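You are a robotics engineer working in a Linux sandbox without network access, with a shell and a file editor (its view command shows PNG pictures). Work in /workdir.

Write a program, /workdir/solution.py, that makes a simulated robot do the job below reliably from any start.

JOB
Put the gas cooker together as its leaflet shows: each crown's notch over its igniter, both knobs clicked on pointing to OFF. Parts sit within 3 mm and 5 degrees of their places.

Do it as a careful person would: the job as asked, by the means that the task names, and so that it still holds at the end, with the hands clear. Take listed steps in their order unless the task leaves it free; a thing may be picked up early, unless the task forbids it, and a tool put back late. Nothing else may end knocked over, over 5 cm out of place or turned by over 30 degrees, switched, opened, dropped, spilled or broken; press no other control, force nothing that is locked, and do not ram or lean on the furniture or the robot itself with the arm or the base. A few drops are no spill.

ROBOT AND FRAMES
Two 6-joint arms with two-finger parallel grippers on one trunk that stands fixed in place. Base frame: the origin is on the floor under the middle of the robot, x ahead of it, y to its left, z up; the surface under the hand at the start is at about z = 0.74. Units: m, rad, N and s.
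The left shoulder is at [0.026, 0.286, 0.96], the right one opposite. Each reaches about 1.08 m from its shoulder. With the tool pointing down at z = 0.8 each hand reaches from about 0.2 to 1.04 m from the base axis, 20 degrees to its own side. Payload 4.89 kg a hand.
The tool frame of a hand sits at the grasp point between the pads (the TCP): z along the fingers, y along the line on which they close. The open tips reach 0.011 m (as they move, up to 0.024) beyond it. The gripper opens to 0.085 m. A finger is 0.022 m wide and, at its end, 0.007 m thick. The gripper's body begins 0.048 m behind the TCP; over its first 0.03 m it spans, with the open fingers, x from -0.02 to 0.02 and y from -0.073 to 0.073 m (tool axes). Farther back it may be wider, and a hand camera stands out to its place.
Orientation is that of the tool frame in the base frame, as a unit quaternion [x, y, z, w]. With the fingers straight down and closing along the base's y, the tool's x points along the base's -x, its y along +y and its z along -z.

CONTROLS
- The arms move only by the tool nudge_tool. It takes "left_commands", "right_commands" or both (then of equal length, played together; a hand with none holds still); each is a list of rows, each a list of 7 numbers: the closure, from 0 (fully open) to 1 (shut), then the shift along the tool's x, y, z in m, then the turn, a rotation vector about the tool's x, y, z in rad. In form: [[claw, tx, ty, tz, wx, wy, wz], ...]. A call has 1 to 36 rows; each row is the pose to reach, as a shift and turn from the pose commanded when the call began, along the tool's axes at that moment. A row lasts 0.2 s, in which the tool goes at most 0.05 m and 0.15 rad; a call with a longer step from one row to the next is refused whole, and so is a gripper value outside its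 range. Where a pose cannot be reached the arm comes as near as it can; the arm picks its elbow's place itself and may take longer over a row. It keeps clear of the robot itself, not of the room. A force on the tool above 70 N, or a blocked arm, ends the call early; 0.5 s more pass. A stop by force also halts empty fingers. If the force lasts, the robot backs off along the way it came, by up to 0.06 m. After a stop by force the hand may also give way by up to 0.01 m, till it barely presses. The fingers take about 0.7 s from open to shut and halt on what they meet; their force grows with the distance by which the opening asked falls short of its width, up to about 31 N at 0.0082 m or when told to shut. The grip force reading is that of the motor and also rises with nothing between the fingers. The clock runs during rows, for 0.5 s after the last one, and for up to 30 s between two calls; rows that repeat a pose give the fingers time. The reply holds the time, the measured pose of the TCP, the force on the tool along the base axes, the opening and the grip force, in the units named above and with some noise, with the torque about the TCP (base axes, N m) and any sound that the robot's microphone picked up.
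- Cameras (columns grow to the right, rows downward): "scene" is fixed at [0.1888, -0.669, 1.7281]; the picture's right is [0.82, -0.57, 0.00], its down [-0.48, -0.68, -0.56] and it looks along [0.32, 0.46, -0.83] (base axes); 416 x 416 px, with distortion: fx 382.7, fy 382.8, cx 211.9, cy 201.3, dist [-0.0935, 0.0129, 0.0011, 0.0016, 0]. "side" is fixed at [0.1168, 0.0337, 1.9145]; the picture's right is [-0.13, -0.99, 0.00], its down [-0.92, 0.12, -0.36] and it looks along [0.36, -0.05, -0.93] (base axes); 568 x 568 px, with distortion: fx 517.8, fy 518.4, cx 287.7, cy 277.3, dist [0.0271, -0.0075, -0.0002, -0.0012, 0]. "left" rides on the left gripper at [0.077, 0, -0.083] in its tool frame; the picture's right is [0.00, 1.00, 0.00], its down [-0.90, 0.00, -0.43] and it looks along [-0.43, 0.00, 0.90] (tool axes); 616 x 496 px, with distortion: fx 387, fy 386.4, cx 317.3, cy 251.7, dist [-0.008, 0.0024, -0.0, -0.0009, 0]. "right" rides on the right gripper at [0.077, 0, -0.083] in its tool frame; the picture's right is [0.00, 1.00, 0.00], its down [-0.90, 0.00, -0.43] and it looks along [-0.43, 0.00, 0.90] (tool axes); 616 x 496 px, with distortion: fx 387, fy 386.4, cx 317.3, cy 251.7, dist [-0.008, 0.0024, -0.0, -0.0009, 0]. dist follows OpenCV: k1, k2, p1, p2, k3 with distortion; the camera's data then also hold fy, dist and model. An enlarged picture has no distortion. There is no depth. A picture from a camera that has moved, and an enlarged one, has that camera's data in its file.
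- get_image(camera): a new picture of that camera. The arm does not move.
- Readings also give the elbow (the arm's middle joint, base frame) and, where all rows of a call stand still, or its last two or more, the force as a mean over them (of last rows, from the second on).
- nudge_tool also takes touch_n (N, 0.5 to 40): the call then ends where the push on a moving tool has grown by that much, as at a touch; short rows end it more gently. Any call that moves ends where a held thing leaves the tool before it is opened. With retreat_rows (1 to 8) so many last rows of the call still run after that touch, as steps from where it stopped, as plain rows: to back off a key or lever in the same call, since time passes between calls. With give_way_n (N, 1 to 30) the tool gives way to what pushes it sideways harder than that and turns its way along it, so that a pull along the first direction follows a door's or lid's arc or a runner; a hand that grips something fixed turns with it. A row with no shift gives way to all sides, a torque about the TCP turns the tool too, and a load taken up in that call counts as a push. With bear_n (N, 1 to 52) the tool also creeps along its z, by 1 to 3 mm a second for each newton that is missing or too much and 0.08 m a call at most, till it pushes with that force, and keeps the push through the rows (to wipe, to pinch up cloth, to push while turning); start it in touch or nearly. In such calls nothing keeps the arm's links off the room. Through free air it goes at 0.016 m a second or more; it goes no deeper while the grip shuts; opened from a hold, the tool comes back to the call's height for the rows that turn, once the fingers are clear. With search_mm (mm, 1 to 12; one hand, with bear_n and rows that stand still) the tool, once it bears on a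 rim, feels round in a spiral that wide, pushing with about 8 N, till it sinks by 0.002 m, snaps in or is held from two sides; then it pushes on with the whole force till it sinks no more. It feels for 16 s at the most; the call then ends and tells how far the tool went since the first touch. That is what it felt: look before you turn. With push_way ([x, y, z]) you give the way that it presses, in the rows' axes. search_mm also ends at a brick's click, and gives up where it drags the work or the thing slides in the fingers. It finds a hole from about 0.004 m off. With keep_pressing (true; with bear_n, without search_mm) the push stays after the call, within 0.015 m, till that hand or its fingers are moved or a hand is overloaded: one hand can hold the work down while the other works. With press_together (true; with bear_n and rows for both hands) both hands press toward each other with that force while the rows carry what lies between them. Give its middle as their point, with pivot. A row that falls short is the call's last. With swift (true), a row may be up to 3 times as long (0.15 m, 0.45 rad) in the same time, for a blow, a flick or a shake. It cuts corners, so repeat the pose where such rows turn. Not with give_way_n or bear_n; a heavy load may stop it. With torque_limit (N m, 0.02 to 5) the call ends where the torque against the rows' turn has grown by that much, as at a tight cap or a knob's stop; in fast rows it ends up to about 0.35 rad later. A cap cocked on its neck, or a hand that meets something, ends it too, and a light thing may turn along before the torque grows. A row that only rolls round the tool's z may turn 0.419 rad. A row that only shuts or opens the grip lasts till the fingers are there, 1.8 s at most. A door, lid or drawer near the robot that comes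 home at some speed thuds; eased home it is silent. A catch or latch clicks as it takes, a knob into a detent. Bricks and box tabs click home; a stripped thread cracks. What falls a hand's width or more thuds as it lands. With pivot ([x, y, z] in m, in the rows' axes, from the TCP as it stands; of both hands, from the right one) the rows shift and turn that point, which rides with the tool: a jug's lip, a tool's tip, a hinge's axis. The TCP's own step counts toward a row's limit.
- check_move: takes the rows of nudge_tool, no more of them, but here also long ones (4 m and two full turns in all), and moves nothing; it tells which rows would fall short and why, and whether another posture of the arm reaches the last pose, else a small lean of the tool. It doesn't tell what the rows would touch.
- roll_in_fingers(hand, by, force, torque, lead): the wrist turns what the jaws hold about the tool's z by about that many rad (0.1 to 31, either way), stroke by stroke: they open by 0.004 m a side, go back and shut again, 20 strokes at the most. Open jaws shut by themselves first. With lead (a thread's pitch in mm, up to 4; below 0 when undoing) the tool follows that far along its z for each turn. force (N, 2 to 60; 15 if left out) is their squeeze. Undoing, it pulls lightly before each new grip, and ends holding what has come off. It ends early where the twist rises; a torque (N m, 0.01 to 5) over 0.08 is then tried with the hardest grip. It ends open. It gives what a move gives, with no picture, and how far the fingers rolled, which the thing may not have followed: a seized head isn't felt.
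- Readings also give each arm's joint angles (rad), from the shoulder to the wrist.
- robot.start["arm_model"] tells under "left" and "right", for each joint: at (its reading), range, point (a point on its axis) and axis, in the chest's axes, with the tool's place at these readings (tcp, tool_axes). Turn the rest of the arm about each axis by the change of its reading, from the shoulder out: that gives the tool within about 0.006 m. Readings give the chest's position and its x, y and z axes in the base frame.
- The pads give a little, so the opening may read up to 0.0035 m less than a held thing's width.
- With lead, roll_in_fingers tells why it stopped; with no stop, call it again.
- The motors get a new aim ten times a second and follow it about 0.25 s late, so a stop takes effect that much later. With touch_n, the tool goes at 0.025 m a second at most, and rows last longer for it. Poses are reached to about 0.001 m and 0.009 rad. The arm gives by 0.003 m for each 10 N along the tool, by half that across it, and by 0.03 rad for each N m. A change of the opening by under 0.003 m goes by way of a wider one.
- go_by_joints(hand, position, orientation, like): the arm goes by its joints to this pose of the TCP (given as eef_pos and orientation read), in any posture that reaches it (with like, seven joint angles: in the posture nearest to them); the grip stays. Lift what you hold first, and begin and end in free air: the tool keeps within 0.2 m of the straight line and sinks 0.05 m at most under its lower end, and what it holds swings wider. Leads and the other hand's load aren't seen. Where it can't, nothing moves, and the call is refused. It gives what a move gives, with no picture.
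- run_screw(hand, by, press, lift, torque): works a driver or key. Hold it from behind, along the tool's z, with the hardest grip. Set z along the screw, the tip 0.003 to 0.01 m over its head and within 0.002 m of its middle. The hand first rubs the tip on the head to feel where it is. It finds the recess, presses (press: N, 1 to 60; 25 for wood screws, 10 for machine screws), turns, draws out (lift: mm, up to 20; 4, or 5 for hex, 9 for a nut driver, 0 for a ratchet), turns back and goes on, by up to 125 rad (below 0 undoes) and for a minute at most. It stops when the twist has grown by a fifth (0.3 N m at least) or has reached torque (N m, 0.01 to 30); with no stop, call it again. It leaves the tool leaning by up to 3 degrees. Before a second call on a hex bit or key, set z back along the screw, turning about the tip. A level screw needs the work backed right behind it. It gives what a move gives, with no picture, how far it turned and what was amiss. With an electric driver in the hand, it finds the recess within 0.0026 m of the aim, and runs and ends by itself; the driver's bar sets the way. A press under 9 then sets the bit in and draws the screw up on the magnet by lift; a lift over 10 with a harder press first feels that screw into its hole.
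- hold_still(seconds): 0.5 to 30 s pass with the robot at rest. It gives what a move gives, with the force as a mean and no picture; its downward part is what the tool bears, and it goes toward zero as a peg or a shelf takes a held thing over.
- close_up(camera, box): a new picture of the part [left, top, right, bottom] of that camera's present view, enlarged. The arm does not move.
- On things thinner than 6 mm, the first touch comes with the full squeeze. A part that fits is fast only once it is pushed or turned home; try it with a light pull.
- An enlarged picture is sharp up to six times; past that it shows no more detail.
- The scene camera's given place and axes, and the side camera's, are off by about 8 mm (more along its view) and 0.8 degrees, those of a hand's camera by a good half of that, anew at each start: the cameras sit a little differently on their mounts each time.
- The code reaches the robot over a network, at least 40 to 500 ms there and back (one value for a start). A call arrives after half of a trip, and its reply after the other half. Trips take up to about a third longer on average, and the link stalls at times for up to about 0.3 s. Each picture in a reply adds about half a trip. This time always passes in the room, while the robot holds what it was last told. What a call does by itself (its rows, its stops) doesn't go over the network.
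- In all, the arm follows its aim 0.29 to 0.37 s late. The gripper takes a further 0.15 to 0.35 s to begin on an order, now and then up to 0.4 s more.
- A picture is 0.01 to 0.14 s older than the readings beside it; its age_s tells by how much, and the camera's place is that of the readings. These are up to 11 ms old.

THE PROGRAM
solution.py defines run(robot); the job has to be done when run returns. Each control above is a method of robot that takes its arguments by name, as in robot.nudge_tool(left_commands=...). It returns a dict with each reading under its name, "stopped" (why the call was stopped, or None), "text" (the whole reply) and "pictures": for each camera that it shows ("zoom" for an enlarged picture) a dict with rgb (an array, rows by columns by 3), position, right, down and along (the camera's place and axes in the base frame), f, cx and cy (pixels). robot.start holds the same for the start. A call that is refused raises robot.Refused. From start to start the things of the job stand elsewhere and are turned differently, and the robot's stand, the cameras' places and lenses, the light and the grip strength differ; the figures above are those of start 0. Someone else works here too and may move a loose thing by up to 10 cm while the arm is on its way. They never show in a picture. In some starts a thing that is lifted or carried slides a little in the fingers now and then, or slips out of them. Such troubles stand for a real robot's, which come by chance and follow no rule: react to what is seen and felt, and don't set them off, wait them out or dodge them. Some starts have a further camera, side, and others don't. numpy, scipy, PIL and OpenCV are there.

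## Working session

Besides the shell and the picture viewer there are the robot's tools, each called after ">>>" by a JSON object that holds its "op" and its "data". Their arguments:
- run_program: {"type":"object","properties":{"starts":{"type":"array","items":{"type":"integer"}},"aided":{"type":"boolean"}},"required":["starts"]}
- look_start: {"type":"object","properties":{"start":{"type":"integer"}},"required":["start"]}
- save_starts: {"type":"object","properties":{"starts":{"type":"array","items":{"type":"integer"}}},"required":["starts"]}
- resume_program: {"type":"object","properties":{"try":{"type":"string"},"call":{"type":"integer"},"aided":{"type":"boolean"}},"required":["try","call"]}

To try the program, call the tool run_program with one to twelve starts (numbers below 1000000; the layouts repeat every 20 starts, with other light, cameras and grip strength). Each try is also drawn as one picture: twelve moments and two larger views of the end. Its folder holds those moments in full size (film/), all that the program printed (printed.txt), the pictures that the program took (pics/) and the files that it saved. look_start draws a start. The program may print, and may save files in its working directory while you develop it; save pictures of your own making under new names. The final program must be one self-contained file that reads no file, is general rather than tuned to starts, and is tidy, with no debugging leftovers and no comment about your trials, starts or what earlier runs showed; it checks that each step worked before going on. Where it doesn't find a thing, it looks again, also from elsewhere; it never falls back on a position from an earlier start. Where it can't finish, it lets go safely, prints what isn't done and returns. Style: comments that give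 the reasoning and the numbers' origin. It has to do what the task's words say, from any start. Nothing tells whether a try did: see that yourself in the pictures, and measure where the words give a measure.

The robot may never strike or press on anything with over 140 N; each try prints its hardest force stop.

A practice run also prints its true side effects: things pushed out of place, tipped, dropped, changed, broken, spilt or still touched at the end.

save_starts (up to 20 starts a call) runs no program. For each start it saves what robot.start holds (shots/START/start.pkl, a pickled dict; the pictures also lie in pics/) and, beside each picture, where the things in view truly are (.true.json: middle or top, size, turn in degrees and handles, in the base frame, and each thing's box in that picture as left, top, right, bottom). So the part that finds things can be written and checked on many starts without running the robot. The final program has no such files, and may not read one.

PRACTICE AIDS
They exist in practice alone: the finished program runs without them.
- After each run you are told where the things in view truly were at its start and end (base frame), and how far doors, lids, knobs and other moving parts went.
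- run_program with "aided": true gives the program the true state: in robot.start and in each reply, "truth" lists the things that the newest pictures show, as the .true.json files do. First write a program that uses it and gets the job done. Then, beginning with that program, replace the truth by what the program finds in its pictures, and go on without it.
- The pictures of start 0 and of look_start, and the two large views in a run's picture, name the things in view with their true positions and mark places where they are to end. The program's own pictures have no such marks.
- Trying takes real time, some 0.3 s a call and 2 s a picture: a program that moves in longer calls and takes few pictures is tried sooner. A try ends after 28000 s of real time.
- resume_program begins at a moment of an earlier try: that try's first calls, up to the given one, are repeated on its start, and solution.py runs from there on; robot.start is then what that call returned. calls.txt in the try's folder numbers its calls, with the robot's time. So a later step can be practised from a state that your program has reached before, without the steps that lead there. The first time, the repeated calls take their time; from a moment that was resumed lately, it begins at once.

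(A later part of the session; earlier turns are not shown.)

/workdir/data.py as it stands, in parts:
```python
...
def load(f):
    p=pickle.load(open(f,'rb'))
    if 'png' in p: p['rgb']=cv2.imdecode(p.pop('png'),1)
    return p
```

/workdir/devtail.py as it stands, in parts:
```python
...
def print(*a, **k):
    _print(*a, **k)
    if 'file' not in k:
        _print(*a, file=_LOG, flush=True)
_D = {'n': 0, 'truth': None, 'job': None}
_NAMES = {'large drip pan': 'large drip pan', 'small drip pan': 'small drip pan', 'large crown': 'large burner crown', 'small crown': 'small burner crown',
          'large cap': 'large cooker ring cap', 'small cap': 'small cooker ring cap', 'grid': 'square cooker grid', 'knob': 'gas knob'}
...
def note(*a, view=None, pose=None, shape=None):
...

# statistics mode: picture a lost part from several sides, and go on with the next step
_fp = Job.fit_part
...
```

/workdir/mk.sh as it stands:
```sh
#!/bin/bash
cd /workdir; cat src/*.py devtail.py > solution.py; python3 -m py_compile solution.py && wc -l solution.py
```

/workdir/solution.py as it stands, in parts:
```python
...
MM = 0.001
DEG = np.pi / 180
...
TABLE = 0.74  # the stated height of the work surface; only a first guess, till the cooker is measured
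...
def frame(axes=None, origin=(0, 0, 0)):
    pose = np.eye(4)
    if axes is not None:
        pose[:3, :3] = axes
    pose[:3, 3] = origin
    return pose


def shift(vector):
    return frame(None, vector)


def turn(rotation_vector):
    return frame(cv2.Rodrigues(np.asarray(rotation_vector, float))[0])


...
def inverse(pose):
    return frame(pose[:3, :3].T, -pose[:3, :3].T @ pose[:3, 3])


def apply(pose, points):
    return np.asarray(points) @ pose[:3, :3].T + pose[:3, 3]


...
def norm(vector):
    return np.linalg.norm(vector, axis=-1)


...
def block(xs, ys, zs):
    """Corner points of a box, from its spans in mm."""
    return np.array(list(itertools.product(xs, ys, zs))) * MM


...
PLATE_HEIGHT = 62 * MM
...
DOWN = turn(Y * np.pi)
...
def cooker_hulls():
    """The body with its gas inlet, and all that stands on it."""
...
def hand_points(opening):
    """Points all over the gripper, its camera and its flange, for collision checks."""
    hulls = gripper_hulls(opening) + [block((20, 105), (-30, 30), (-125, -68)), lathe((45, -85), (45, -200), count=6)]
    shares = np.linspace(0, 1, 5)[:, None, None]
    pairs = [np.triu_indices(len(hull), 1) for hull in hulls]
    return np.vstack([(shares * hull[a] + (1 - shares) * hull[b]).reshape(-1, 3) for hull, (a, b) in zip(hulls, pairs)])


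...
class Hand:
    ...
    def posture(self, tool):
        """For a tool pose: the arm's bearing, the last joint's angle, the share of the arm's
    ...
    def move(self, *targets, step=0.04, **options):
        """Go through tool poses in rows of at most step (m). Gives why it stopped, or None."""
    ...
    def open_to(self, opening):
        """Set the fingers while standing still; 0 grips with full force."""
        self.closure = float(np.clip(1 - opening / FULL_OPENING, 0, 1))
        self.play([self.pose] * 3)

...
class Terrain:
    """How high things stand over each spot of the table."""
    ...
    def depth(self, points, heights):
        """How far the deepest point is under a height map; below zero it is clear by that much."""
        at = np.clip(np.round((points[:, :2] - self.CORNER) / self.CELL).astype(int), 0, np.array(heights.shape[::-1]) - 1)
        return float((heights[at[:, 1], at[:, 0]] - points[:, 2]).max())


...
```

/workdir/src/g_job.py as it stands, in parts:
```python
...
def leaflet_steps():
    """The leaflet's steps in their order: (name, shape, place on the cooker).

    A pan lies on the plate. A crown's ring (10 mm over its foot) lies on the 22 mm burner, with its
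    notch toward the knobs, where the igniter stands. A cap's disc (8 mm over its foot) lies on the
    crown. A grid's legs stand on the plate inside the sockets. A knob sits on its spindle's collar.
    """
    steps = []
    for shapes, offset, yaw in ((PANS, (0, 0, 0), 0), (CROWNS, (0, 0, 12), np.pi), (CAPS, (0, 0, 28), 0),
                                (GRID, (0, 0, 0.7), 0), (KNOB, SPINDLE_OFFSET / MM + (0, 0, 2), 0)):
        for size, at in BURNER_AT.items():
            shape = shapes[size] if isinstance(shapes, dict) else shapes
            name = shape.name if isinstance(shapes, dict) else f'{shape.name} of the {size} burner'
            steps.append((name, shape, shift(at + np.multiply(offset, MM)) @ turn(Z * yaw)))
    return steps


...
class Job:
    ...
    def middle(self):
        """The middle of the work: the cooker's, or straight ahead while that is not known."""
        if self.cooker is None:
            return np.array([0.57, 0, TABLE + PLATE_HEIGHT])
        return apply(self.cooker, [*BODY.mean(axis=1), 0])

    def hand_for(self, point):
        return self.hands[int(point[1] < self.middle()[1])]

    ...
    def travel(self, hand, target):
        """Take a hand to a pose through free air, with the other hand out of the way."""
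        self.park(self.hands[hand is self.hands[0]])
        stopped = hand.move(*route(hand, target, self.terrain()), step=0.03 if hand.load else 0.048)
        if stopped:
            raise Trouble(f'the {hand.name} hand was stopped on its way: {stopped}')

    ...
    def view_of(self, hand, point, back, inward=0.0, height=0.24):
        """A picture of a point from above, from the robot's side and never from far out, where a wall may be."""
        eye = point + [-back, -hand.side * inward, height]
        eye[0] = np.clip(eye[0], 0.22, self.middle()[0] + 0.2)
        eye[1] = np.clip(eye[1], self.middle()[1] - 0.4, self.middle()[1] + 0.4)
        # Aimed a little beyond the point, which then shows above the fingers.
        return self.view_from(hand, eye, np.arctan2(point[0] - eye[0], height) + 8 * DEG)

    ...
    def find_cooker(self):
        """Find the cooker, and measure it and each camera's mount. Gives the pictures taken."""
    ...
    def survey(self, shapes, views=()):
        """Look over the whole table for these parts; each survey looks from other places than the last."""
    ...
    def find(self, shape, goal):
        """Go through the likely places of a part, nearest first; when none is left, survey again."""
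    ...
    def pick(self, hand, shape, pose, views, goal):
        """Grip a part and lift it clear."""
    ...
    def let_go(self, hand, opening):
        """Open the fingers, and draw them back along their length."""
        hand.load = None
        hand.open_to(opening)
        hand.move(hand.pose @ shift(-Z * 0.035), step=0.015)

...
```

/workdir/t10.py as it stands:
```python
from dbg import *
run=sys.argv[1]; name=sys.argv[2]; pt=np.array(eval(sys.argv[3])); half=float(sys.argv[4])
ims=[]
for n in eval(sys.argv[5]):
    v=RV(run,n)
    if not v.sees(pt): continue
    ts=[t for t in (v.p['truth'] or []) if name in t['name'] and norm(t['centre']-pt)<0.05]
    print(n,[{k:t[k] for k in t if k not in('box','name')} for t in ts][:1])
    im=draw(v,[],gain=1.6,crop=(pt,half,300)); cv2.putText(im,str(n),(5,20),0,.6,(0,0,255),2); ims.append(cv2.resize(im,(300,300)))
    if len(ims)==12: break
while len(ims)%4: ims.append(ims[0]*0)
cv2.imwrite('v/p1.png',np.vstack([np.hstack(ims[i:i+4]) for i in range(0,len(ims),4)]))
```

```bash
cd /workdir; for s in 2 3 7; do echo "== $s"; grep -v -e gripped -e entry -e closer runs/013_start$s/log.txt | sed -e 's/stopped in row/row/; s/the commanded pose is now the measured one//; s/<\[ */</g; s/  */ /g' | cut -c1-210 | grep -v -e "lowered None" ; done | head -170
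```

```text
== 2
 [24 p9] cooker left <650.7 -12. 802.3] tilt 0.0 yaw 95.3> [-0.5 0. -0.4] 
 [24 p9] cooker right <650.7 -12.3 802.4] tilt 0.0 yaw 95.3> [-2.4 0.4 2.2] 
 [37 p15] survey large drip pan 0.82@508,-462 0.41@610,405; small drip pan 0.83@608,397; large crown 0.81@743,-365; small crown 0.85@519,200; large cap 0.83@639,-316 0.37@600,201 0.34@750,-353; small cap 0.76@6
 [41 p17] grip large drip pan right 0.8668 <508.3 -462.8 748. ] tilt 0.0 yaw -0.0> 
 [49 p19] in hand large drip pan 0.719 <-0. -42. 48.7] tilt 156.7 yaw -179.9> <-0.7 -43. 47.3] tilt 159.0 yaw 180.0> | vs truth [-0.4 -0.2 0.1] tilt 2.3/2 yaw 0.0
 [52 p19] lowered TOUCH -0.0003736 [ 0.1 0.3 -0.4] [1.1, -0.3, 0.3] 
 [56 p20] check large drip pan 0.6888 [0.4 0.2 0.4 0. ] | vs truth [0.5 0.1 0.2] tilt 0.4/0 yaw 0.0
 [61 p22] grip small drip pan left 0.0001476 <608. 397.8 747.3] tilt 9.8 yaw -0.1> 
 [69 p24] in hand small drip pan 0.6262 <-0.1 37.3 45.9] tilt 157.2 yaw -180.0> <1.1 37.4 45.1] tilt 159.0 yaw 180.0> | vs truth [-0.6 -0.1 0.4] tilt 1.8/2 yaw 0.0
 [76 p25] check small drip pan 0.591 [0.6 0.1 0.3 0. ] | vs truth [-0.3 -0. 0.3] tilt 0.3/0 yaw 0.0
 [81 p27] grip large crown right 0.6345 <743.4 -364.9 747.4] tilt 0.0 yaw -98.5> 
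 [89 p29] in hand large crown 0.7172 <-0.5 0.3 33.6] tilt 178.6 yaw -179.7> <-0. 0. 31.9] tilt 180.0 yaw 180.0> | vs truth [-0.1 -0.3 1.2] tilt 1.7/2 yaw -0.1
 [91 p29] lowered TOUCH 0.0001991 [ 0.2 -0.2 0.2] [0.2, -0.4, 0.3] 
 [95 p30] check large crown 0.803 [0.2 0.4 0.4 1. ] | vs truth [-0.1 0.2 -0. ] tilt 0.4/0 yaw 0.3
 [100 p32] grip small crown left 0.2086 <519. 200.2 747.7] tilt 0.0 yaw -64.5> 
The small crown: it is no longer where it was seen.
 [110 p36] LOST small crown [519. 200.2 759.7] <540.1 178.6 747.6] tilt 0.0 yaw -64.6> [([0.54, 0.178, 0.76], 0, -64.0)] 
 [110 p36] grip small crown left 0.6629 <540.1 178.6 747.6] tilt 0.0 yaw -64.6> 
 [118 p38] in hand small crown 0.7581 <0.5 0.5 33.3] tilt 179.3 yaw -141.2> <0.6 0. 34.3] tilt 180.0 yaw -140.0> | vs truth [0.5 0.2 0.9] tilt 0.8/1 yaw 0.8
 [125 p39] check small crown 0.7977 [0.2 0.6 0.5 0.1] | vs truth [-0.5 0.5 -0.4] tilt 0.5/0 yaw 1.2
 [130 p41] grip large cap right 0.0002793 <639. -316.7 749.4] tilt 0.0 yaw -0.0> 
 [138 p43] in hand large cap 0.7196 <-0.7 0.3 26.9] tilt 179.1 yaw 180.0> <-0.7 0. 26.9] tilt 180.0 yaw 180.0> | vs truth [0.1 0.5 0.9] tilt 1.3/1 yaw 0.0
 [141 p43] lowered TOUCH 0.001343 [0.2 0. 1.3] [0.7, 0.0, -0.7] 
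 [145 p44] check large cap 0.753 [0.2 1.4 1.2 0. ] | vs truth [0.3 0.3 0.7] tilt 1.2/0 yaw 0.0
 [150 p46] grip small cap left 8.742e-05 <603. 205. 749.2] tilt 0.0 yaw 0.0> 
 [156 p47] call left row 4 (left hand): the held thing left the tool; {} <603.4 205.6 802.6] tilt 179.6 yaw 170.2> [-0.1, 0.5, 0.5] 
The small cap: it slipped out of the fingers.
 [164 p50] LOST small cap [603.4 205.6 780.4] <604.4 206.6 748.8] tilt 0.0 yaw 0.0> [([0.604, 0.206, 0.756], 0, -17.0)] 
 [164 p50] grip small cap left 0.0001065 <604.4 206.6 748.8] tilt 0.0 yaw 0.0> 
 [172 p52] in hand small cap 0.7425 <1. 0.4 28.1] tilt 178.8 yaw 170.0> <0.6 0. 28.3] tilt 180.0 yaw 170.0> | vs truth [0.3 0.6 0.6] tilt 1.1/0 yaw 0.0
 [175 p52] lowered TOUCH 0.001514 [-0. 0.1 1.5] [0.3, -0.7, 0.1] 
 [179 p53] check small cap 0.7516 [0.8 1.7 2.3 0. ] | vs truth [0.2 0.3 1. ] tilt 2.3/0 yaw 0.0
 [181 p54] check small cap 0.7246 [0.8 0.8 1.8 0. ] | vs truth [0.8 0.2 0.1] tilt 1.8/0 yaw 0.0
 [185 p56] grip grid left 1.455 <817.4 318. 744.3] tilt 3.1 yaw 4.2> 
 [192 p57] call left row 8 (left hand): the held thing left the tool; {} <768.3 196.8 880.3] tilt 178.0 yaw -175.4> [0.1, 1.0, -0.4] 
The grid of the large burner: it slipped out of the fingers.
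 [200 p60] LOST grid [768.3 196.8 799.7] <798.2 269.8 745.1] tilt 3.3 yaw -0.1> [([0.768, -0.515, 0.772], 3, 72.0), ([0.8, 0.269, 0.772], 3, 90.0)] 
 [200 p60] grip grid left 1.455 <798.2 269.8 745.1] tilt 3.3 yaw -0.1> 
 [208 p62] in hand grid 0.6613 <41.5 -0. 69.1] tilt 176.7 yaw -179.9> <44.6 0. 65.9] tilt 180.0 yaw 180.0> | vs truth [-0.4 -0.1 -0.5] tilt 3.4/3 yaw 0.1
 [215 p63] check grid 0.6926 [0.8 0.9 0.2 0.3] | vs truth [-0.3 0.1 -0.5] tilt 0.2/0 yaw -0.5
 [220 p65] grip grid right 0.3827 <766.6 -514.7 743.8] tilt 3.0 yaw 72.4> 
 [228 p67] in hand grid 0.706 <43.8 0.2 65.2] tilt 179.5 yaw 179.9> <44.3 0. 64.8] tilt 180.0 yaw 180.0> | vs truth [-0.8 0.5 -0.1] tilt 0.5/0 yaw 0.6
 [235 p68] check grid 0.6932 [0.4 0.3 0.2 0.4] | vs truth [-0.4 0.6 0.1] tilt 0.2/0 yaw -0.0
 [239 p70] grip knob right 0.7775 <596.4 -230.9 740.5] tilt 0.0 yaw -125.7> 
 [247 p72] in hand knob 0.8929 <0.4 0.6 42.7] tilt 179.4 yaw 0.6> <0.2 0. 42.2] tilt 180.0 yaw -0.0> | vs truth [ 0.2 0.1 -0.4] tilt 0.8/1 yaw -1.1
 [250 p72] call right TOUCH {'heard': 'snap'} <570.6 -143.5 846.9] tilt 179.6 yaw 95.5> [0.1, -1.3, -1.9] 
 [250 p72] lowered TOUCH -0.0002168 [ 0.3 -0.2 -0.2] [0.1, -1.3, -1.9] 
 [254 p73] check knob 0.7901 [1. 3.2 1.4 0.9] | vs truth [-1.5 0.2 3.3] tilt 1.4/0 yaw -1.6
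 [256 p74] check knob 0.7174 [0.2 1.7 0.6 1.9] | vs truth [-0.6 -0.1 1.8] tilt 0.6/0 yaw 1.2
 [261 p76] grip knob left 14.41 <696.9 274.9 748.9] tilt 0.0 yaw -10.0> 
 [269 p78] in hand knob 0.697 <0.1 0.4 42.4] tilt 179.5 yaw 179.7> <-0.4 0. 42.4] tilt 180.0 yaw 180.0> | vs truth [-0.9 0.2 0.3] tilt 0.4/2 yaw 0.3
 [271 p78] call left None {'heard': 'snap'} <753.9 -125.7 847. ] tilt 179.2 yaw -85.1> [-2.8, 2.0, 3.9] 
 [275 p79] check knob 0.7569 [0.8 3.4 1.1 1.1] | vs truth [-1.2 0.1 3.4] tilt 1.1/0 yaw -0.8
 [277 p80] check knob 0.7393 [0.5 3. 0.3 1.2] | vs truth [-0.9 0. 3. ] tilt 0.3/0 yaw 1.5
The knob of the small burner: it does not sit right.
 [286 p83] LOST knob [ 753.6 -126. 818. ] <753.7 -126. 805.3] tilt 0.0 yaw 96.0> [([0.571, -0.143, 0.818], 0, 6.0), ([0.754, -0.126, 0.818], 0, 5.0)] 
 [286 p83] grip knob right 1.044 <753.7 -126. 805.3] tilt 0.0 yaw 96.0> 
 [292 p84] call right None {'heard': 'pop'} <753.6 -125.1 872.4] tilt 179.0 yaw -85.9> [0.0, -0.2, 0.0] 
 [295 p85] in hand knob 0.7443 <-0. 0.5 42.5] tilt 176.4 yaw -179.1> <0.3 0. 41.6] tilt 180.0 yaw 180.0> | vs truth [ 0. -0.4 0.3] tilt 3.9/2 yaw -0.6
 [297 p85] call right None {'heard': 'snap'} <752. -124.9 846.8] tilt 176.5 yaw -83.8> [-0.5, -0.6, 4.1] 
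 [301 p86] check knob 0.7405 [1.2 3.4 1.3 0.4] | vs truth [-1.5 0. 3.5] tilt 1.3/0 yaw -0.2
 [303 p87] check knob 0.6546 [0.8 0.4 2. 1.9] | vs truth [ 0.3 -0.7 -0.3] tilt 2.0/0 yaw 1.2
The cooker is put together.
== 3
 [24 p9] cooker left <678.1 -20.2 800.9] tilt 0.0 yaw 0.1> [ 4.9 5.1 -2.7] 
 [24 p9] cooker right <678. -19.9 801.9] tilt 0.0 yaw 0.1> [ 0.6 0. -2.5] 
 [37 p15] survey large drip pan 0.89@534,-483 0.36@544,403; small drip pan 0.75@540,394; large crown 0.76@543,-267; small crown 0.85@532,243; large cap 0.69@638,-267 0.37@657,267 0.32@894,321; small cap 0.72@65
 [41 p17] grip large drip pan right 5.156e-05 <534.2 -483.9 747.3] tilt 8.8 yaw -0.1> 
 [50 p19] in hand large drip pan 0.7195 <-0.3 -40.5 50.6] tilt 154.5 yaw 171.1> <1.4 -43. 47.6] tilt 159.0 yaw 170.7> | vs truth [-0.3 -1.2 0. ] tilt 4.3/4 yaw 0.0
 [58 p20] check large drip pan 0.582 [1.3 0.1 0.1 0. ] | vs truth [-0.1 0.4 -0. ] tilt 0.1/0 yaw 0.0
 [63 p22] grip small drip pan left 0.9056 <540.4 394.8 747.3] tilt 0.0 yaw -0.0> 
 [71 p24] in hand small drip pan 0.6391 <0.9 36.1 45.8] tilt 156.6 yaw -180.0> <0.2 37.4 45.2] tilt 159.0 yaw 180.0> | vs truth [-1.1 0. 0.9] tilt 2.3/2 yaw 0.0
 [74 p24] lowered TOUCH 0.01968 [-0.1 0.1 19.7] [-0.6, 0.1, -0.9] 
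 [76 p25] in hand small drip pan 0.6582 <1. 35.9 46.4] tilt 156.0 yaw -179.8> <0.9 36.1 45.8] tilt 156.6 yaw -180.0> | vs truth [-0.5 0.4 0. ] tilt 0.5/0 yaw 0.0
 [79 p25] lowered TOUCH 0.001575 [-1.6 -0.6 1.6] [0.1, 0.1, 1.5] 
 [83 p26] check small drip pan 0.6285 [0.4 0.2 0.4 0. ] | vs truth [-0. 0.5 -1.3] tilt 0.4/0 yaw 0.0
 [88 p28] grip large crown right 0.7285 <543.9 -267. 747.6] tilt 0.0 yaw -145.2> 
 [96 p30] in hand large crown 0.6708 <-1.3 0.1 32.5] tilt 178.8 yaw 19.8> <-1. 0. 32.2] tilt 180.0 yaw 20.0> | vs truth [0.8 0.9 0.3] tilt 1.2/1 yaw 0.4
 [103 p31] check large crown 0.7633 [0.7 0.8 0.3 0.2] | vs truth [ 0.1 -0.3 -1. ] tilt 0.3/0 yaw 0.3
 [108 p33] grip small crown left 0.8116 <532.2 243.4 746.7] tilt 0.0 yaw -6.2> 
 [117 p35] in hand small crown 0.6943 <1.9 0.5 34. ] tilt 179.3 yaw -170.2> <1.4 0. 34.8] tilt 180.0 yaw -170.0> | vs truth [-0.1 -0.2 -1. ] tilt 0.9/1 yaw -0.6
 [125 p36] check small crown 0.808 [0.4 0.9 0.5 0.9] | vs truth [ 0.9 0.1 -2.1] tilt 0.5/0 yaw -0.0
 [130 p38] grip large cap right 0.1029 <639.1 -266.9 748.7] tilt 0.0 yaw -0.0> 
The large cap: it is no longer where it was seen.
 [140 p42] LOST large cap [ 639.1 -266.9 756.7] <547.9 -303.5 748.3] tilt 0.0 yaw 0.0> [([0.547, -0.303, 0.756], 0, -94.0)] 
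 [140 p42] grip large cap right 0.0001291 <547.9 -303.5 748.3] tilt 0.0 yaw 0.0> 
 [148 p44] in hand large cap 0.6739 <1.5 0.4 25.9] tilt 179.9 yaw 180.0> <1.8 0. 26.3] tilt 180.0 yaw 180.0> | vs truth [-0.1 0.3 0.4] tilt 0.3/0 yaw 0.0
 [151 p44] lowered TOUCH 0.001587 [-0.7 -1. 1.6] [0.8, 0.1, 0.3] 
 [155 p45] check large cap 0.7331 [1.2 0.4 2.6 0. ] | vs truth [-0. -0.1 -0.7] tilt 2.6/0 yaw 0.0
 [157 p46] check large cap 0.7201 [1.1 0.8 0.7 0. ] | vs truth [ 0.1 -0.1 -0.3] tilt 0.7/0 yaw 0.0
 [162 p48] grip small cap left 0.0001236 <655.5 264.9 748. ] tilt 0.0 yaw 0.0> 
 [170 p50] in hand small cap 0.6971 <-0.1 0.3 28.6] tilt 178.3 yaw 180.0> <0.3 0. 27.8] tilt 180.0 yaw 180.0> | vs truth [ 0.2 -0.5 -1.2] tilt 1.8/0 yaw 0.0
 [177 p51] check small cap 0.7348 [1.4 0.2 5.7 0. ] | vs truth [ 1.2 0.7 -2.3] tilt 5.7/0 yaw 0.0
 [179 p52] check small cap 0.7043 [1. 1. 5.6 0. ] | vs truth [ 0.7 0.7 -1.2] tilt 5.6/0 yaw 0.0
The small cap: it does not sit right.
 [188 p55] LOST small cap [ 678.1 -112.2 836.9] <678.6 -111.3 831.5] tilt 0.0 yaw -0.0> [([0.678, -0.112, 0.839], 0, -105.0)] 
 [188 p55] grip small cap right 0.1445 <678.6 -111.3 831.5] tilt 0.0 yaw -0.0> 
 [196 p57] in hand small cap 0.6744 <0.7 0.2 28.6] tilt 179.4 yaw -160.0> <1. 0. 28.3] tilt 180.0 yaw -160.0> | vs truth [ 0.4 0.2 -0.1] tilt 0.7/0 yaw 0.0
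 [199 p57] lowered TOUCH 0.001191 [1. 0.1 1.2] [0.4, 0.7, -0.3] 
 [203 p58] check small cap 0.7225 [0.2 1.8 2.4 0. ] | vs truth [-0. 0.1 0.7] tilt 2.4/0 yaw 0.0
 [205 p59] check small cap 0.7722 [0.5 1.2 1.4 0. ] | vs truth [0.6 0. 0.1] tilt 1.4/0 yaw 0.0
 [210 p61] grip grid left 7.789 <714.2 448.5 743.7] tilt 3.5 yaw 21.7> 
 [218 p63] in hand grid 0.6782 <44.3 0.5 66.4] tilt 179.7 yaw 90.0> <44.2 0. 66.6] tilt 180.0 yaw 90.0> | vs truth [-0.8 -0.2 -1.2] tilt 0.4/0 yaw -0.2
 [225 p64] check grid 0.6908 [1. 0.5 0. 0.2] | vs truth [ 0. -0.2 -1.6] tilt 0.0/0 yaw 0.3
 [230 p66] grip grid right 0.01385 <748.5 -430.1 744.1] tilt 3.1 yaw 3.4> 
 [238 p68] in hand grid 0.6621 <44.9 0.4 64.1] tilt 179.9 yaw 179.9> <45.1 0. 64.3] tilt 180.0 yaw 180.0> | vs truth [ 0.2 0.1 -0.3] tilt 0.5/0 yaw -0.4
 [241 p68] lowered TOUCH -0.0005714 [-1.1 0.6 -0.6] [1.9, 0.1, 0.4] 
 [245 p69] check grid 0.6958 [1.1 0.9 0.3 0. ] | vs truth [ 0.1 0.5 -0.9] tilt 0.3/0 yaw 0.1
 [249 p71] grip knob right 1.059 <720.2 -288.8 748.5] tilt 0.0 yaw 167.8> 
 [258 p73] in hand knob 0.7547 <-0.2 0.9 42.1] tilt 178.4 yaw -0.2> <-0.1 0. 42.3] tilt 180.0 yaw -0.0> | vs truth [ 0.3 -0.4 0.6] tilt 1.5/1 yaw 0.4
 [261 p73] lowered TOUCH 0.01245 [-0.4 0.4 12.5] [0.1, -0.7, -0.4] 
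 [262 p73] call right row 10 (right hand): it sank and bears again, or is held from two sides; {'the right tool went since the first touch': [0.0003, 0.0, -0.0008], 'heard': 'snap'} <555.3 71.7 846.6] tilt 179.
 [262 p73] search right tool went since the first touch: [0.0003, 0.0, -0.0008]
chest position: [-0.0, 0.0, 0.9602]
chest axes: [[1.0, 0.0, 0.0], [0.0, 1.0, 0.0], [0.0, 0.0, 1.0]]
heard: snap
row 10 (right hand): it sank and bears again, or is held from two sides; [0. 0.1 0.7] 
 [267 p74] check knob 0.7128 [0.7 3.1 0.9 1.2] | vs truth [-0.7 0.3 2.7] tilt 0.9/0 yaw -1.1
 [269 p75] check knob 0.6913 [0.5 0.6 1.6 1. ] | vs truth [0.2 0.3 0.2] tilt 1.6/0 yaw -1.0
 [274 p77] grip knob left 1.352 <906.2 316.8 740.2] tilt 0.0 yaw -77.0> 
 [282 p79] in hand knob 0.6519 <0.3 0.5 42.9] tilt 177.0 yaw 178.0> <-0.6 0. 43.8] tilt 180.0 yaw 180.0> | vs truth [-0.3 0.1 -0.5] tilt 3.1/0 yaw 2.2
 [285 p79] call left TOUCH {'heard': 'snap'} <553.4 -111.7 846.5] tilt 177.7 yaw 177.9> [1.2, 0.1, -1.2] 
 [285 p79] lowered TOUCH 0.0007927 [0.1 0.4 0.8] [1.2, 0.1, -1.2] 
 [289 p80] check knob 0.7213 [1.1 2.5 0.8 3.3] | vs truth [-0.7 0.4 1.1] tilt 0.8/0 yaw -1.2
 [291 p81] check knob 0.7258 [0.8 1.8 0.5 2.7] | vs truth [-0.4 0.3 0.4] tilt 0.5/0 yaw -0.7
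The cooker is put together.
== 7
 [23 p9] cooker left <510.4 47.9 801.5] tilt 0.0 yaw -83.8> [-1.5 5.6 -6. ] 
 [23 p9] cooker right <510.6 48. 801.2] tilt 0.0 yaw -83.8> [ 1.1 1.3 -10.5] 
 [37 p15] survey large drip pan 0.89@386,-391 0.37@392,532; small drip pan 0.67@388,521; large crown 0.87@359,-250; small crown 0.88@454,271; large cap 0.79@535,-196 0.47@532,348 0.41@600,59 0.35@364,-239; smal
 [41 p17] grip large drip pan right 3.979e-06 <386.5 -391.5 746.1] tilt 8.2 yaw -0.2> 
 [49 p19] in hand large drip pan 0.5658 <0.1 -41.6 48.4] tilt 157.1 yaw -179.8> <0.4 -43. 47.5] tilt 159.0 yaw 180.0> | vs truth [-0.3 1.3 0. ] tilt 2.1/2 yaw 0.0
 [51 p19] lowered TOUCH 0.001285 [-0.9 0.6 1.3] [0.4, 0.4, 0.8] 
 [55 p20] check large drip pan 0.6095 [0.7 0.1 0.3 0. ] | vs truth [-0.1 0.2 -0.9] tilt 0.3/0 yaw 0.0
 [60 p22] grip small drip pan left 0.688 <388.6 520.9 747.7] tilt 0.0 yaw 0.0> 
 [68 p24] in hand small drip pan 0.6722 <-0.8 36. 48.1] tilt 157.2 yaw -161.8> <-0.2 37.4 45.6] tilt 159.0 yaw -161.2> | vs truth [-0.4 -1.4 1.1] tilt 1.9/2 yaw 0.0
 [71 p24] lowered TOUCH 0.0008862 [-0.2 -0.3 0.9] [-0.9, 0.3, 1.4] 
 [75 p25] check small drip pan 0.6493 [1.4 0.2 0.4 0. ] | vs truth [ 0.2 0.3 -0.7] tilt 0.4/0 yaw 0.0
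 [80 p27] grip large crown right 0.1689 <359.8 -251.1 747.1] tilt 0.0 yaw 42.0> 
 [88 p29] in hand large crown 0.7448 <0.2 -0.2 31.4] tilt 179.3 yaw -179.4> <0. 0. 31.9] tilt 180.0 yaw 180.0> | vs truth [-0.1 -0.3 -0.1] tilt 0.7/0 yaw -0.8
 [91 p29] lowered TOUCH 0.0004738 [ 0. -0.3 0.5] [1.0, -0.9, 1.0] 
 [95 p30] check large crown 0.8075 [0.2 0.7 0.5 0.2] | vs truth [ 0.1 -0.3 -1.5] tilt 0.5/0 yaw 0.0
 [100 p32] grip small crown left 0.9323 <454.5 272.4 738.9] tilt 0.0 yaw -149.7> 
 [108 p34] in hand small crown 0.7692 <-0.6 -0.3 33.9] tilt 178.4 yaw 29.4> <-0.5 0. 34.3] tilt 180.0 yaw 30.0> | vs truth [-0.1 -0.3 -0.5] tilt 1.6/1 yaw -0.2
 [110 p34] lowered TOUCH 0.0003033 [ 0.7 -0.2 0.3] [1.6, -0.1, 0.2] 
 [114 p35] check small crown 0.8516 [0.6 1. 0.6 0.2] | vs truth [ 0.5 -0.3 -1.4] tilt 0.6/0 yaw 0.1
 [119 p37] grip large cap right 0.002766 <536.1 -196. 748.1] tilt 0.0 yaw -0.0> 
 [127 p39] in hand large cap 0.7159 <-1.1 -0.1 26.5] tilt 179.2 yaw -160.0> <-0.3 0. 25.8] tilt 180.0 yaw -160.0> | vs truth [ 0.4 0.2 -0.3] tilt 0.6/1 yaw 0.0
 [130 p39] lowered TOUCH 0.001086 [0.3 0.6 1.1] [-0.6, 0.5, 0.1] 
 [134 p40] check large cap 0.8135 [0.9 1.4 1.2 0. ] | vs truth [ 0.1 0.1 -0.4] tilt 1.2/0 yaw 0.0
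 [136 p41] check large cap 0.8398 [1. 1.5 0.7 0. ] | vs truth [ 0.1 0.2 -0.2] tilt 0.7/0 yaw 0.0
 [141 p43] grip small cap left 0.0002253 <533.2 345.2 748.7] tilt 0.0 yaw -0.0> 
 [148 p44] call left row 11 (left hand): the held thing left the tool; {} <456.4 135.4 863. ] tilt 179.4 yaw 163.8> [1.0, 2.7, -1.0] 
The small cap: it slipped out of the fingers.
 [156 p47] LOST small cap [456.4 135.4 779.2] <462.6 155.1 802.8] tilt 0.0 yaw -0.0> [([0.463, 0.155, 0.81], 0, -167.0)] 
 [156 p47] grip small cap left 0.0002423 <462.6 155.1 802.8] tilt 0.0 yaw -0.0> 
 [163 p48] call left row 7 (left hand): the held thing left the tool; {} <419.8 38.5 878.3] tilt 179.7 yaw 151.5> [-0.3, -0.5, 0.2] 
The small cap: it slipped out of the fingers.
 [172 p51] LOST small cap [419.8 38.5 779.2] <441.3 94.1 804.1] tilt 22.7 yaw -5.1> [([0.442, 0.097, 0.812], 24, -176.0)] 
 [172 p51] grip small cap right 0.2808 <441.3 94.1 804.1] tilt 22.7 yaw -5.1> 
 [181 p53] in hand small cap 0.7283 <0.2 -0. 28. ] tilt 177.8 yaw -120.0> <0.1 -0. 28.1] tilt 180.0 yaw -120.0> | vs truth [ 0.3 0.2 -0.2] tilt 1.9/1 yaw 0.0
 [183 p53] lowered TOUCH 0.001681 [0.3 0.3 1.7] [-0.3, 0.0, 1.3] 
 [187 p54] check small cap 0.7649 [0.8 1. 2.7 0. ] | vs truth [ 0.7 -0.5 -0.7] tilt 2.7/0 yaw 0.0
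 [189 p55] check small cap 0.7623 [0.5 2. 2.8 0. ] | vs truth [ 0.2 -0.5 0.2] tilt 2.8/0 yaw 0.0
 [193 p57] grip grid right 1.606 <573.4 -343.1 743.6] tilt 3.4 yaw 74.5> 
 [201 p59] in hand grid 0.7661 <44.6 -0.2 65.9] tilt 179.8 yaw -179.9> <44.7 0. 66. ] tilt 180.0 yaw 180.0> | vs truth [ 0.4 0.4 -0.6] tilt 0.4/1 yaw 0.2
 [208 p60] check grid 0.7666 [0.6 0.3 0.3 0. ] | vs truth [ 0.1 0.5 -1. ] tilt 0.3/0 yaw 0.2
 [213 p62] grip grid left 0.426 <547.5 537.3 744.1] tilt 3.5 yaw 3.4> 
 [221 p64] in hand grid 0.6817 <45.6 0.1 65.8] tilt 179.8 yaw 90.0> <45.8 0. 65.9] tilt 180.0 yaw 90.0> | vs truth [ 0.4 -0.1 -0.9] tilt 0.4/0 yaw 0.2
```

```bash
cd /workdir && cat > lg.sh <<'EOF'
#!/bin/bash
# lg.sh run [grep pattern]
sed -e 's/stopped in row/row/; s/the commanded pose is now the measured one//; s/<\[ */</g; s/  */ /g' runs/$1/log.txt | grep -E "${2:-.}" | cut -c1-${3:-220}
EOF
chmod +x lg.sh; ./lg.sh 013_start5 "LOST|call|^The|SKIP|check small cap|check knob|closer small cap" | head -60; for s in 4 8; do ./lg.sh 013_start$s "call|^The|grip .* [0-9][0-9]\.[0-9]* <|check (small cap|large cap|knob)|lowered TOUCH 0.0[1-9]"; done
```

```text
 [68 p23] call left row 11 (left hand): the held thing left the tool; {} <527.3 125.5 870.7] tilt 165.2 yaw 137.2> [0.0, -0.6, 0.9] 
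The small drip pan: it slipped out of the fingers.
 [74 p25] LOST small drip pan [527.3 125.5 780.5] None [([0.525, 0.258, 0.773], 24, -44.0)] 
The small drip pan was not found.
SKIPPED small drip pan
 [88 p29] call right row 9 (right hand): the held thing left the tool; {} <543.8 -160.7 856.1] tilt 179.4 yaw -92.3> [0.0, 0.0, 0.2] 
The large crown: it slipped out of the fingers.
 [96 p32] LOST large crown [ 543.8 -160.7 784.5] <523. -237.5 748.1] tilt 0.0 yaw 95.5> [([0.523, -0.237, 0.76], 0, 96.0)] 
The small crown was not found.
SKIPPED small crown
The large cap: it is no longer where it was seen.
 [149 p52] LOST large cap [ 589.2 -266.7 757.4] <683.2 -273.5 749.9] tilt 0.0 yaw -0.0> [([0.683, -0.274, 0.756], 0, -90.0)] 
 [173 p59] closer small cap 0.7475 (0.8011 1) <618. 270.1 747.7] tilt 0.0 yaw -0.0> 
 [186 p61] check small cap 0.4975 [1.5 6.9 4.1 0. ] | vs truth [ 2.9 0.1 -2.1] tilt 4.1/18 yaw 0.0
 [188 p62] check small cap 0.7681 [ 2.2 7.2 10.3 0. ] | vs truth [ 0.4 0.2 -2.3] tilt 10.3/18 yaw 0.0
The small cap: it does not sit right.
 [197 p65] LOST small cap [ 628.2 -112.1 836.9] <625.3 -111.8 822. ] tilt 8.8 yaw -0.4> [([0.626, -0.111, 0.832], 18, 170.0)] 
 [199 p66] closer small cap 0.6713 (0.4987 1) <625.3 -111. 822.1] tilt 8.6 yaw -0.4> 
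 [212 p68] check small cap 0.7299 [ 0.7 4.2 11. 0. ] | vs truth [-1.6 0.7 3.4] tilt 11.0/17 yaw 0.0
 [214 p69] check small cap 0.8174 [ 1.4 6.8 16. 0. ] | vs truth [0.4 0.5 0.8] tilt 16.0/17 yaw 0.0
The small cap: it does not sit right.
 [222 p72] LOST small cap [ 628.1 -112.1 838.5] <627.1 -112.4 824.4] tilt 15.2 yaw -0.8> [([0.629, -0.113, 0.831], 17, 170.0)] 
 [224 p73] closer small cap 0.7488 (0.7141 1) <627.3 -112.7 823.7] tilt 15.4 yaw -0.8> 
 [237 p75] check small cap 0.729 [ 1.6 5.6 10.1 0. ] | vs truth [-0.5 -0.2 0.9] tilt 10.1/17 yaw 0.0
 [239 p76] check small cap 0.7795 [ 0.4 6.2 16.8 0. ] | vs truth [ 0.8 -0.3 0.3] tilt 16.8/17 yaw 0.0
The small cap: it does not sit right.
 [247 p79] LOST small cap [ 628.1 -112.1 838.5] <628.4 -112.4 817.7] tilt 0.0 yaw 0.0> [([0.627, -0.112, 0.832], 17, 171.0)] 
 [249 p80] closer small cap 0.5595 (0.4031 1) <628.5 -112.4 818.1] tilt 0.0 yaw 0.0> 
The small cap: it is no longer where it was seen.
 [257 p83] LOST small cap [ 628.4 -112.4 825.7] <627.1 -112.7 820.7] tilt 6.8 yaw -0.7> [([0.627, -0.112, 0.832], 17, 171.0)] 
 [259 p84] closer small cap 0.6542 (0.5648 1) <626.7 -112.9 821.5] tilt 8.6 yaw -0.7> 
 [271 p86] check small cap 0.5878 [2.6 3.3 4.3 0. ] | vs truth [-3.8 0.6 7.2] tilt 4.3/10 yaw 0.0
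 [273 p87] check small cap 0.4254 [4.2 6.9 1.3 0. ] | vs truth [-2.1 0.7 3.7] tilt 1.3/10 yaw 0.0
The small cap: it does not sit right.
 [281 p90] LOST small cap [ 628.1 -112.1 838.5] <634.5 -110.6 819.1] tilt 0.0 yaw 0.0> [([0.634, -0.111, 0.828], 10, -172.0)] 
 [283 p91] closer small cap 0.6631 (0.4297 1) <634.6 -110.6 818.3] tilt 0.0 yaw 0.0> 
The small cap: it is no longer where it was seen.
 [291 p94] LOST small cap [ 634.5 -110.6 827.1] <632.9 -110.3 821.3] tilt 10.0 yaw -0.3> [([0.634, -0.111, 0.828], 10, -172.0)] 
 [293 p95] closer small cap 0.8458 (0.8016 1) <632.8 -110.4 821.2] tilt 10.1 yaw -0.3> 
 [306 p97] check small cap 0.5399 [0.2 6.5 2.4 0. ] | vs truth [1. 0.7 0.1] tilt 2.4/17 yaw 0.0
 [308 p98] check small cap 0.7776 [ 0.7 6.8 15.7 0. ] | vs truth [ 0.6 0.5 -0.3] tilt 15.7/17 yaw 0.0
The small cap: it does not sit right.
 [316 p101] LOST small cap [ 628.1 -112.1 838.5] <628. -112.6 818.3] tilt 0.0 yaw 0.0> [([0.627, -0.113, 0.832], 17, -170.0)] 
 [318 p102] closer small cap 0.5479 (0.4071 1) <628.1 -112.5 819.7] tilt 0.0 yaw 0.0> 
The small cap: it is no longer where it was seen.
SKIPPED small cap
 [375 p116] call left TOUCH {'heard': 'snap'} <503.5 71.9 846.6] tilt 179.0 yaw 179.7> [2.0, -0.1, -2.3] 
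 [379 p117] check knob 0.7475 [0.3 2. 1.3 1. ] | vs truth [ 0. -0.2 0.6] tilt 1.3/0 yaw -1.1
 [381 p118] check knob 0.7622 [0.6 1.5 0.9 0.7] | vs truth [-0.1 -0.5 0.1] tilt 0.9/0 yaw 0.7
 [398 p122] call right TOUCH {'heard': 'snap'} <503.5 -111.7 837.8] tilt 175.4 yaw -23.8> [1.6, 1.3, -1.5] 
 [402 p123] check knob 0.7712 [0.7 1.9 0.4 2.8] | vs truth [-0.3 0.3 2.2] tilt 0.4/0 yaw 0.3
 [404 p124] check knob 0.7031 [0.6 0.8 1.8 4.9] | vs truth [0.4 0.2 1.1] tilt 1.8/0 yaw -1.8
The knob of the small burner: it does not sit right.
 [412 p127] LOST knob [ 505.1 -112.3 818.3] <505.1 -112.1 805.1] tilt 0.0 yaw -2.0> [([0.505, -0.112, 0.818], 0, -93.0), ([0.505, 0.072, 0.818], 0, -90.0)] 
 [418 p128] call right None {'heard': 'pop'} <508.1 -112.8 870.9] tilt 178.9 yaw 177.5> [-0.1, 0.5, -0.9] 
 [424 p129] call right TOUCH {'heard': 'snap'} <506.6 -112. 846.5] tilt 179.7 yaw -179.7> [1.1, 0.3, 0.0] 
 [428 p130] check knob 0.7809 [0.7 1.9 1.1 1.3] | vs truth [-0.6 -0.2 2.1] tilt 1.1/0 yaw 1.4
 [430 p131] check knob 0.7192 [0.3 0.8 0.9 0.3] | vs truth [-0.2 -0.2 1.1] tilt 0.9/0 yaw -0.2
The cooker is put together.
 [137 p40] check large cap 0.8292 [0.4 1.5 0.7 0. ] | vs truth [ 0.3 -0.1 0. ] tilt 0.7/0 yaw 0.0
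 [139 p41] check large cap 0.8391 [0.3 1.5 0.4 0. ] | vs truth [ 0.3 -0.1 0.1] tilt 0.4/0 yaw 0.0
 [158 p46] check small cap 0.8008 [0.6 1.7 1.3 0. ] | vs truth [-0.2 0.3 0.4] tilt 1.3/0 yaw 0.0
 [160 p47] check small cap 0.7552 [0.8 0.9 2.2 0. ] | vs truth [ 0.5 0.3 -0.4] tilt 2.2/0 yaw 0.0
 [213 p61] call left TOUCH {'heard': 'snap'} <505.2 22. 846.4] tilt 179.9 yaw -178.9> [-0.4, -0.5, -0.8] 
 [217 p62] check knob 0.7979 [0.8 2.5 0.7 1.5] | vs truth [-1. 0.2 2. ] tilt 0.7/0 yaw 0.5
 [219 p63] check knob 0.7459 [0.3 0.3 0.7 2. ] | vs truth [-0.5 0. -0.3] tilt 0.7/0 yaw 1.1
 [235 p67] lowered TOUCH 0.01169 [ 0.2 0.7 11.7] [-1.7, 0.1, -0.1] 
 [236 p67] call right row 10 (right hand): it sank and bears again, or is held from two sides; {'the right tool went since the first touch': [-0.0005, -0.0001, -0.0008], 'heard': 'snap'} <505.2 -162. 846.7] tilt 179.2 ya
 [240 p68] check knob 0.8112 [0.7 1.9 1. 0.6] | vs truth [-0.6 0. 1.2] tilt 1.0/0 yaw -0.5
 [242 p69] check knob 0.7622 [0.3 1.2 1.8 1.5] | vs truth [-0.2 0.1 0.5] tilt 1.8/0 yaw -1.4
The cooker is put together.
 [52 p19] lowered TOUCH 0.0177 [ 0.1 0.6 17.7] [-0.1, 0.8, -0.8] 
 [57 p20] lowered TOUCH 0.01867 [ 0.3 0.9 18.7] [2.1, -0.5, -1.2] 
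 [81 p26] lowered TOUCH 0.01888 [-0.1 -0.6 18.9] [-0.3, 0.5, -0.2] 
 [150 p43] check large cap 0.8095 [1.1 1.7 1.3 0. ] | vs truth [-0.3 -0.1 0.5] tilt 1.3/0 yaw 0.0
 [152 p44] check large cap 0.8452 [0.9 1.4 0.2 0. ] | vs truth [ 0. -0.1 0.3] tilt 0.2/0 yaw 0.0
 [172 p49] check small cap 0.76 [0.6 1.7 0.9 0. ] | vs truth [0.3 0.7 0. ] tilt 0.9/0 yaw 0.0
 [174 p50] check small cap 0.683 [0.7 0.6 3.4 0. ] | vs truth [ 0.5 0.5 -1. ] tilt 3.4/0 yaw 0.0
 [233 p66] call right None {'heard': 'snap'} <506. 22.6 847.1] tilt 178.8 yaw 178.6> [-2.1, 2.4, 2.1] 
 [237 p67] check knob 0.8036 [0.2 1.6 0.6 0.5] | vs truth [-0. -0.2 1.2] tilt 0.6/0 yaw 0.6
 [239 p68] check knob 0.6528 [0.3 0.7 1.7 2.8] | vs truth [-0.3 0.2 0.3] tilt 1.7/0 yaw -1.7
 [277 p82] call left TOUCH {'heard': 'snap'} <503.8 -161.3 847.2] tilt 178.9 yaw 178.5> [1.4, -1.3, -0.8] 
 [281 p83] check knob 0.7715 [0.4 2.2 0.1 1.2] | vs truth [-0.3 0.5 1.3] tilt 0.1/0 yaw 0.8
 [283 p84] check knob 0.7975 [0.2 1.4 0.3 0.7] | vs truth [-0.1 0.4 0.5] tilt 0.3/0 yaw 1.3
The cooker is put together.
```

```bash
cd /workdir && python3 t10.py 013_start5 "small drip" "[.525,.258,.773]" .1 "range(24,36)"
```

```text
24 [{'centre': [0.525, 0.258, 0.773], 'size': [0.096, 0.096, 0.016], 'yaw': -44.0, 'tilt': 24, 'foot_top_z': [0.745, 0.8]}]
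25 [{'centre': [0.525, 0.258, 0.773], 'size': [0.096, 0.096, 0.016], 'yaw': -44.0, 'tilt': 24, 'foot_top_z': [0.745, 0.8]}]
```

View /workdir/v/p1.png

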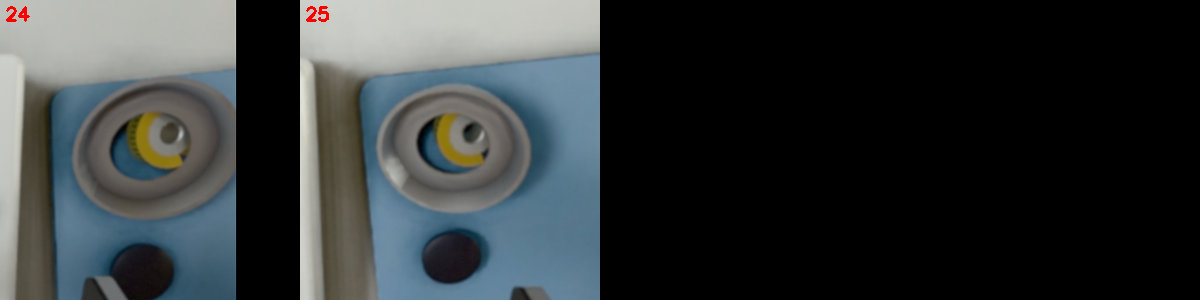

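```bash
cd /workdir && python3 - <<'EOF'
s=open('devtail.py').read(); i=s.index("# statistics mode"); open('devtail.py','w').write(s[:i].rstrip()+'\n')
open('dev_scatter.py','w').write('''

# ---- dataset: let parts fall in odd ways and picture them ----
def _scatter(self):
    rng = np.random.default_rng(int(self.robot.start['left_eef_pos'][0] * 1e4))
    self.survey(self.loose, self.find_cooker())
    missing = set()
    for k, (name, shape, place) in enumerate(leaflet_steps()):
        size = k % 2
        drop = rng.random() < (0.45 if shape.kind in ('pan', 'crown') else 0.7) or shape.kind == 'knob' or (shape.kind == 'cap' and size in missing)
        try:
            if not self.loose[shape]:
                continue
            self.survey = lambda *a: None
            found = self.find(shape, self.cooker @ place)
            if not found:
                missing.add(size) if shape.kind == 'crown' else None
                continue
            hand, pose, views = found
            grip = self.pick(hand, shape, pose, views, hand.cooker @ place)
            if not drop:
                self.place(hand, grip, place)
                self.let_go(hand, grip.opening)
                self.fitted.append((shape, place))
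                hand.closure = 0.0
                continue
            if shape.kind == 'crown':
                missing.add(size)
            goal = (hand.cooker @ place)[:3, 3]
            mode = rng.choice(['path', 'flip'], p=[0.45, 0.55] if shape.width < 0.07 else [0.8, 0.2])
            share = rng.uniform(0.3, 0.95) if mode == 'path' else rng.uniform(0.0, 0.3)
            at = pose[:3, 3] + share * (goal - pose[:3, 3]) + [*rng.normal(0, 0.012, 2), 0]
            at[0] = np.clip(at[0], self.middle()[0] - 0.08, self.middle()[0] + 0.1)
            terrain = self.terrain()
            tool = hand.pose
            if mode == 'flip':
                # fingers sideways, a little upward
                tool = turn(Z * hand.side * -60 * DEG) @ turn(-Y * rng.uniform(100, 125) * DEG) @ turn(Z * np.pi) @ DOWN
                tool = turn(X * -hand.side * rng.uniform(75, 80) * DEG) @ DOWN if rng.random() < 0 else tool
            part = tool @ hand.load[1]
            part[:3, 3] += at - apply(part, shape.middle)
            tool = part @ inverse(hand.load[1])
            pts = np.vstack([apply(part, shape.corners), apply(tool, hand_points(0.085))])
            if mode == 'flip':
                pts = np.vstack([pts, hand.posture(tool)[3] - 0.08 * Z])
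            tool = shift(Z * (terrain.depth(pts, terrain.roomy) + rng.uniform(0.012, 0.03))) @ tool
            if mode == 'flip':
                up = shift([*at[:2], 1.12]) @ frame(hand.pose[:3, :3])
                self.travel(hand, up)
                hand.move(shift(Z * (1.15 - tool[2, 3])) @ tool)
                hand.move(tool)
            else:
                self.travel(hand, tool)
            note('DROP', shape.name, mode, hand.pose, hand.pose @ hand.load[1])
            hand.load = None
            hand.open_to(0.085)
            hand.move(shift(Z * max(1.15 - hand.pose[2, 3], 0)) @ hand.pose)
            hand.move(shift([*at[:2], 1.12]) @ DOWN)
            at[2] = self.cooker[2, 3] - 0.03
            v = self.view_of(hand, at, 0.02, 0, 0.33)
            ts = [t for t in v.truth or [] if t['name'] == _NAMES[shape.name]]
            if not ts:
                note('GONE', shape.name)
                continue
            t = min(ts, key=lambda t: norm(t['centre'] - at))
            c = np.array(t['centre'])
            first = _D['n'] - 1
            if c[2] > 0.7:
                h = self.hand_for(c)
                aim = c + [*rng.normal(0, 0.02, 2), 0]
                for back, inward, height in ((0.02, 0, 0.24), (0.1, 0.06, 0.21), (0.07, -0.08, 0.22)):
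                    self.view_of(h, aim, back, inward, height)
                _pk.dump(dict(name=shape.name, truth=t, first=first, cooker=h.cooker, fitted=[(s.name, p) for s, p in self.fitted],
                              loose={s.name: f for s, f in self.loose.items()}), open('case%03d.pkl' % first, 'wb'))
                self.extra = getattr(self, 'extra', []) + [c + block((-1, 1), (-1, 1), (-1, 1)) * [shape.width / MM / 2, shape.width / MM / 2, (t['foot_top_z'][1] - c[2]) / MM]]
            note('CASE', first, shape.name, c, t['tilt'])
        except Trouble as trouble:
            print(name, trouble)
            if shape.kind == 'crown':
                missing.add(size)
            for h in self.hands:
                h.load = None
                h.open_to(min(h.opening + 0.02, 0.085))
                h.move(h.pose @ shift(-Z * 0.035))
                h.closure = 0.0
Job.run = _scatter
def _terrain(self):
    if self.cooker is None:
        return Terrain(TABLE + 0.12, [])
    things = [(shape, pose) for shape, found in self.loose.items() for sure, pose in found if sure > 0.5]
    things += [(shape, self.cooker @ place) for shape, place in self.fitted]
    hulls = [apply(self.cooker, hull) for hull in cooker_hulls()] + getattr(self, 'extra', [])
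    return Terrain(self.cooker[2, 3] - PLATE_HEIGHT, hulls + [apply(pose, hull) for shape, pose in things for hull in shape.hulls])
Job.terrain = _terrain
''')
open('mk.sh','w').write('#!/bin/bash\ncd /workdir; cat src/*.py devtail.py "$@" > solution.py; python3 -m py_compile solution.py && wc -l solution.py\n')
EOF
sed -i 's/(CAPS, (0, 0, 28), 0)/(CAPS, (0, 0, 29), 0)/' src/g_job.py; ./mk.sh dev_scatter.py
```

```text
1444 solution.py
```

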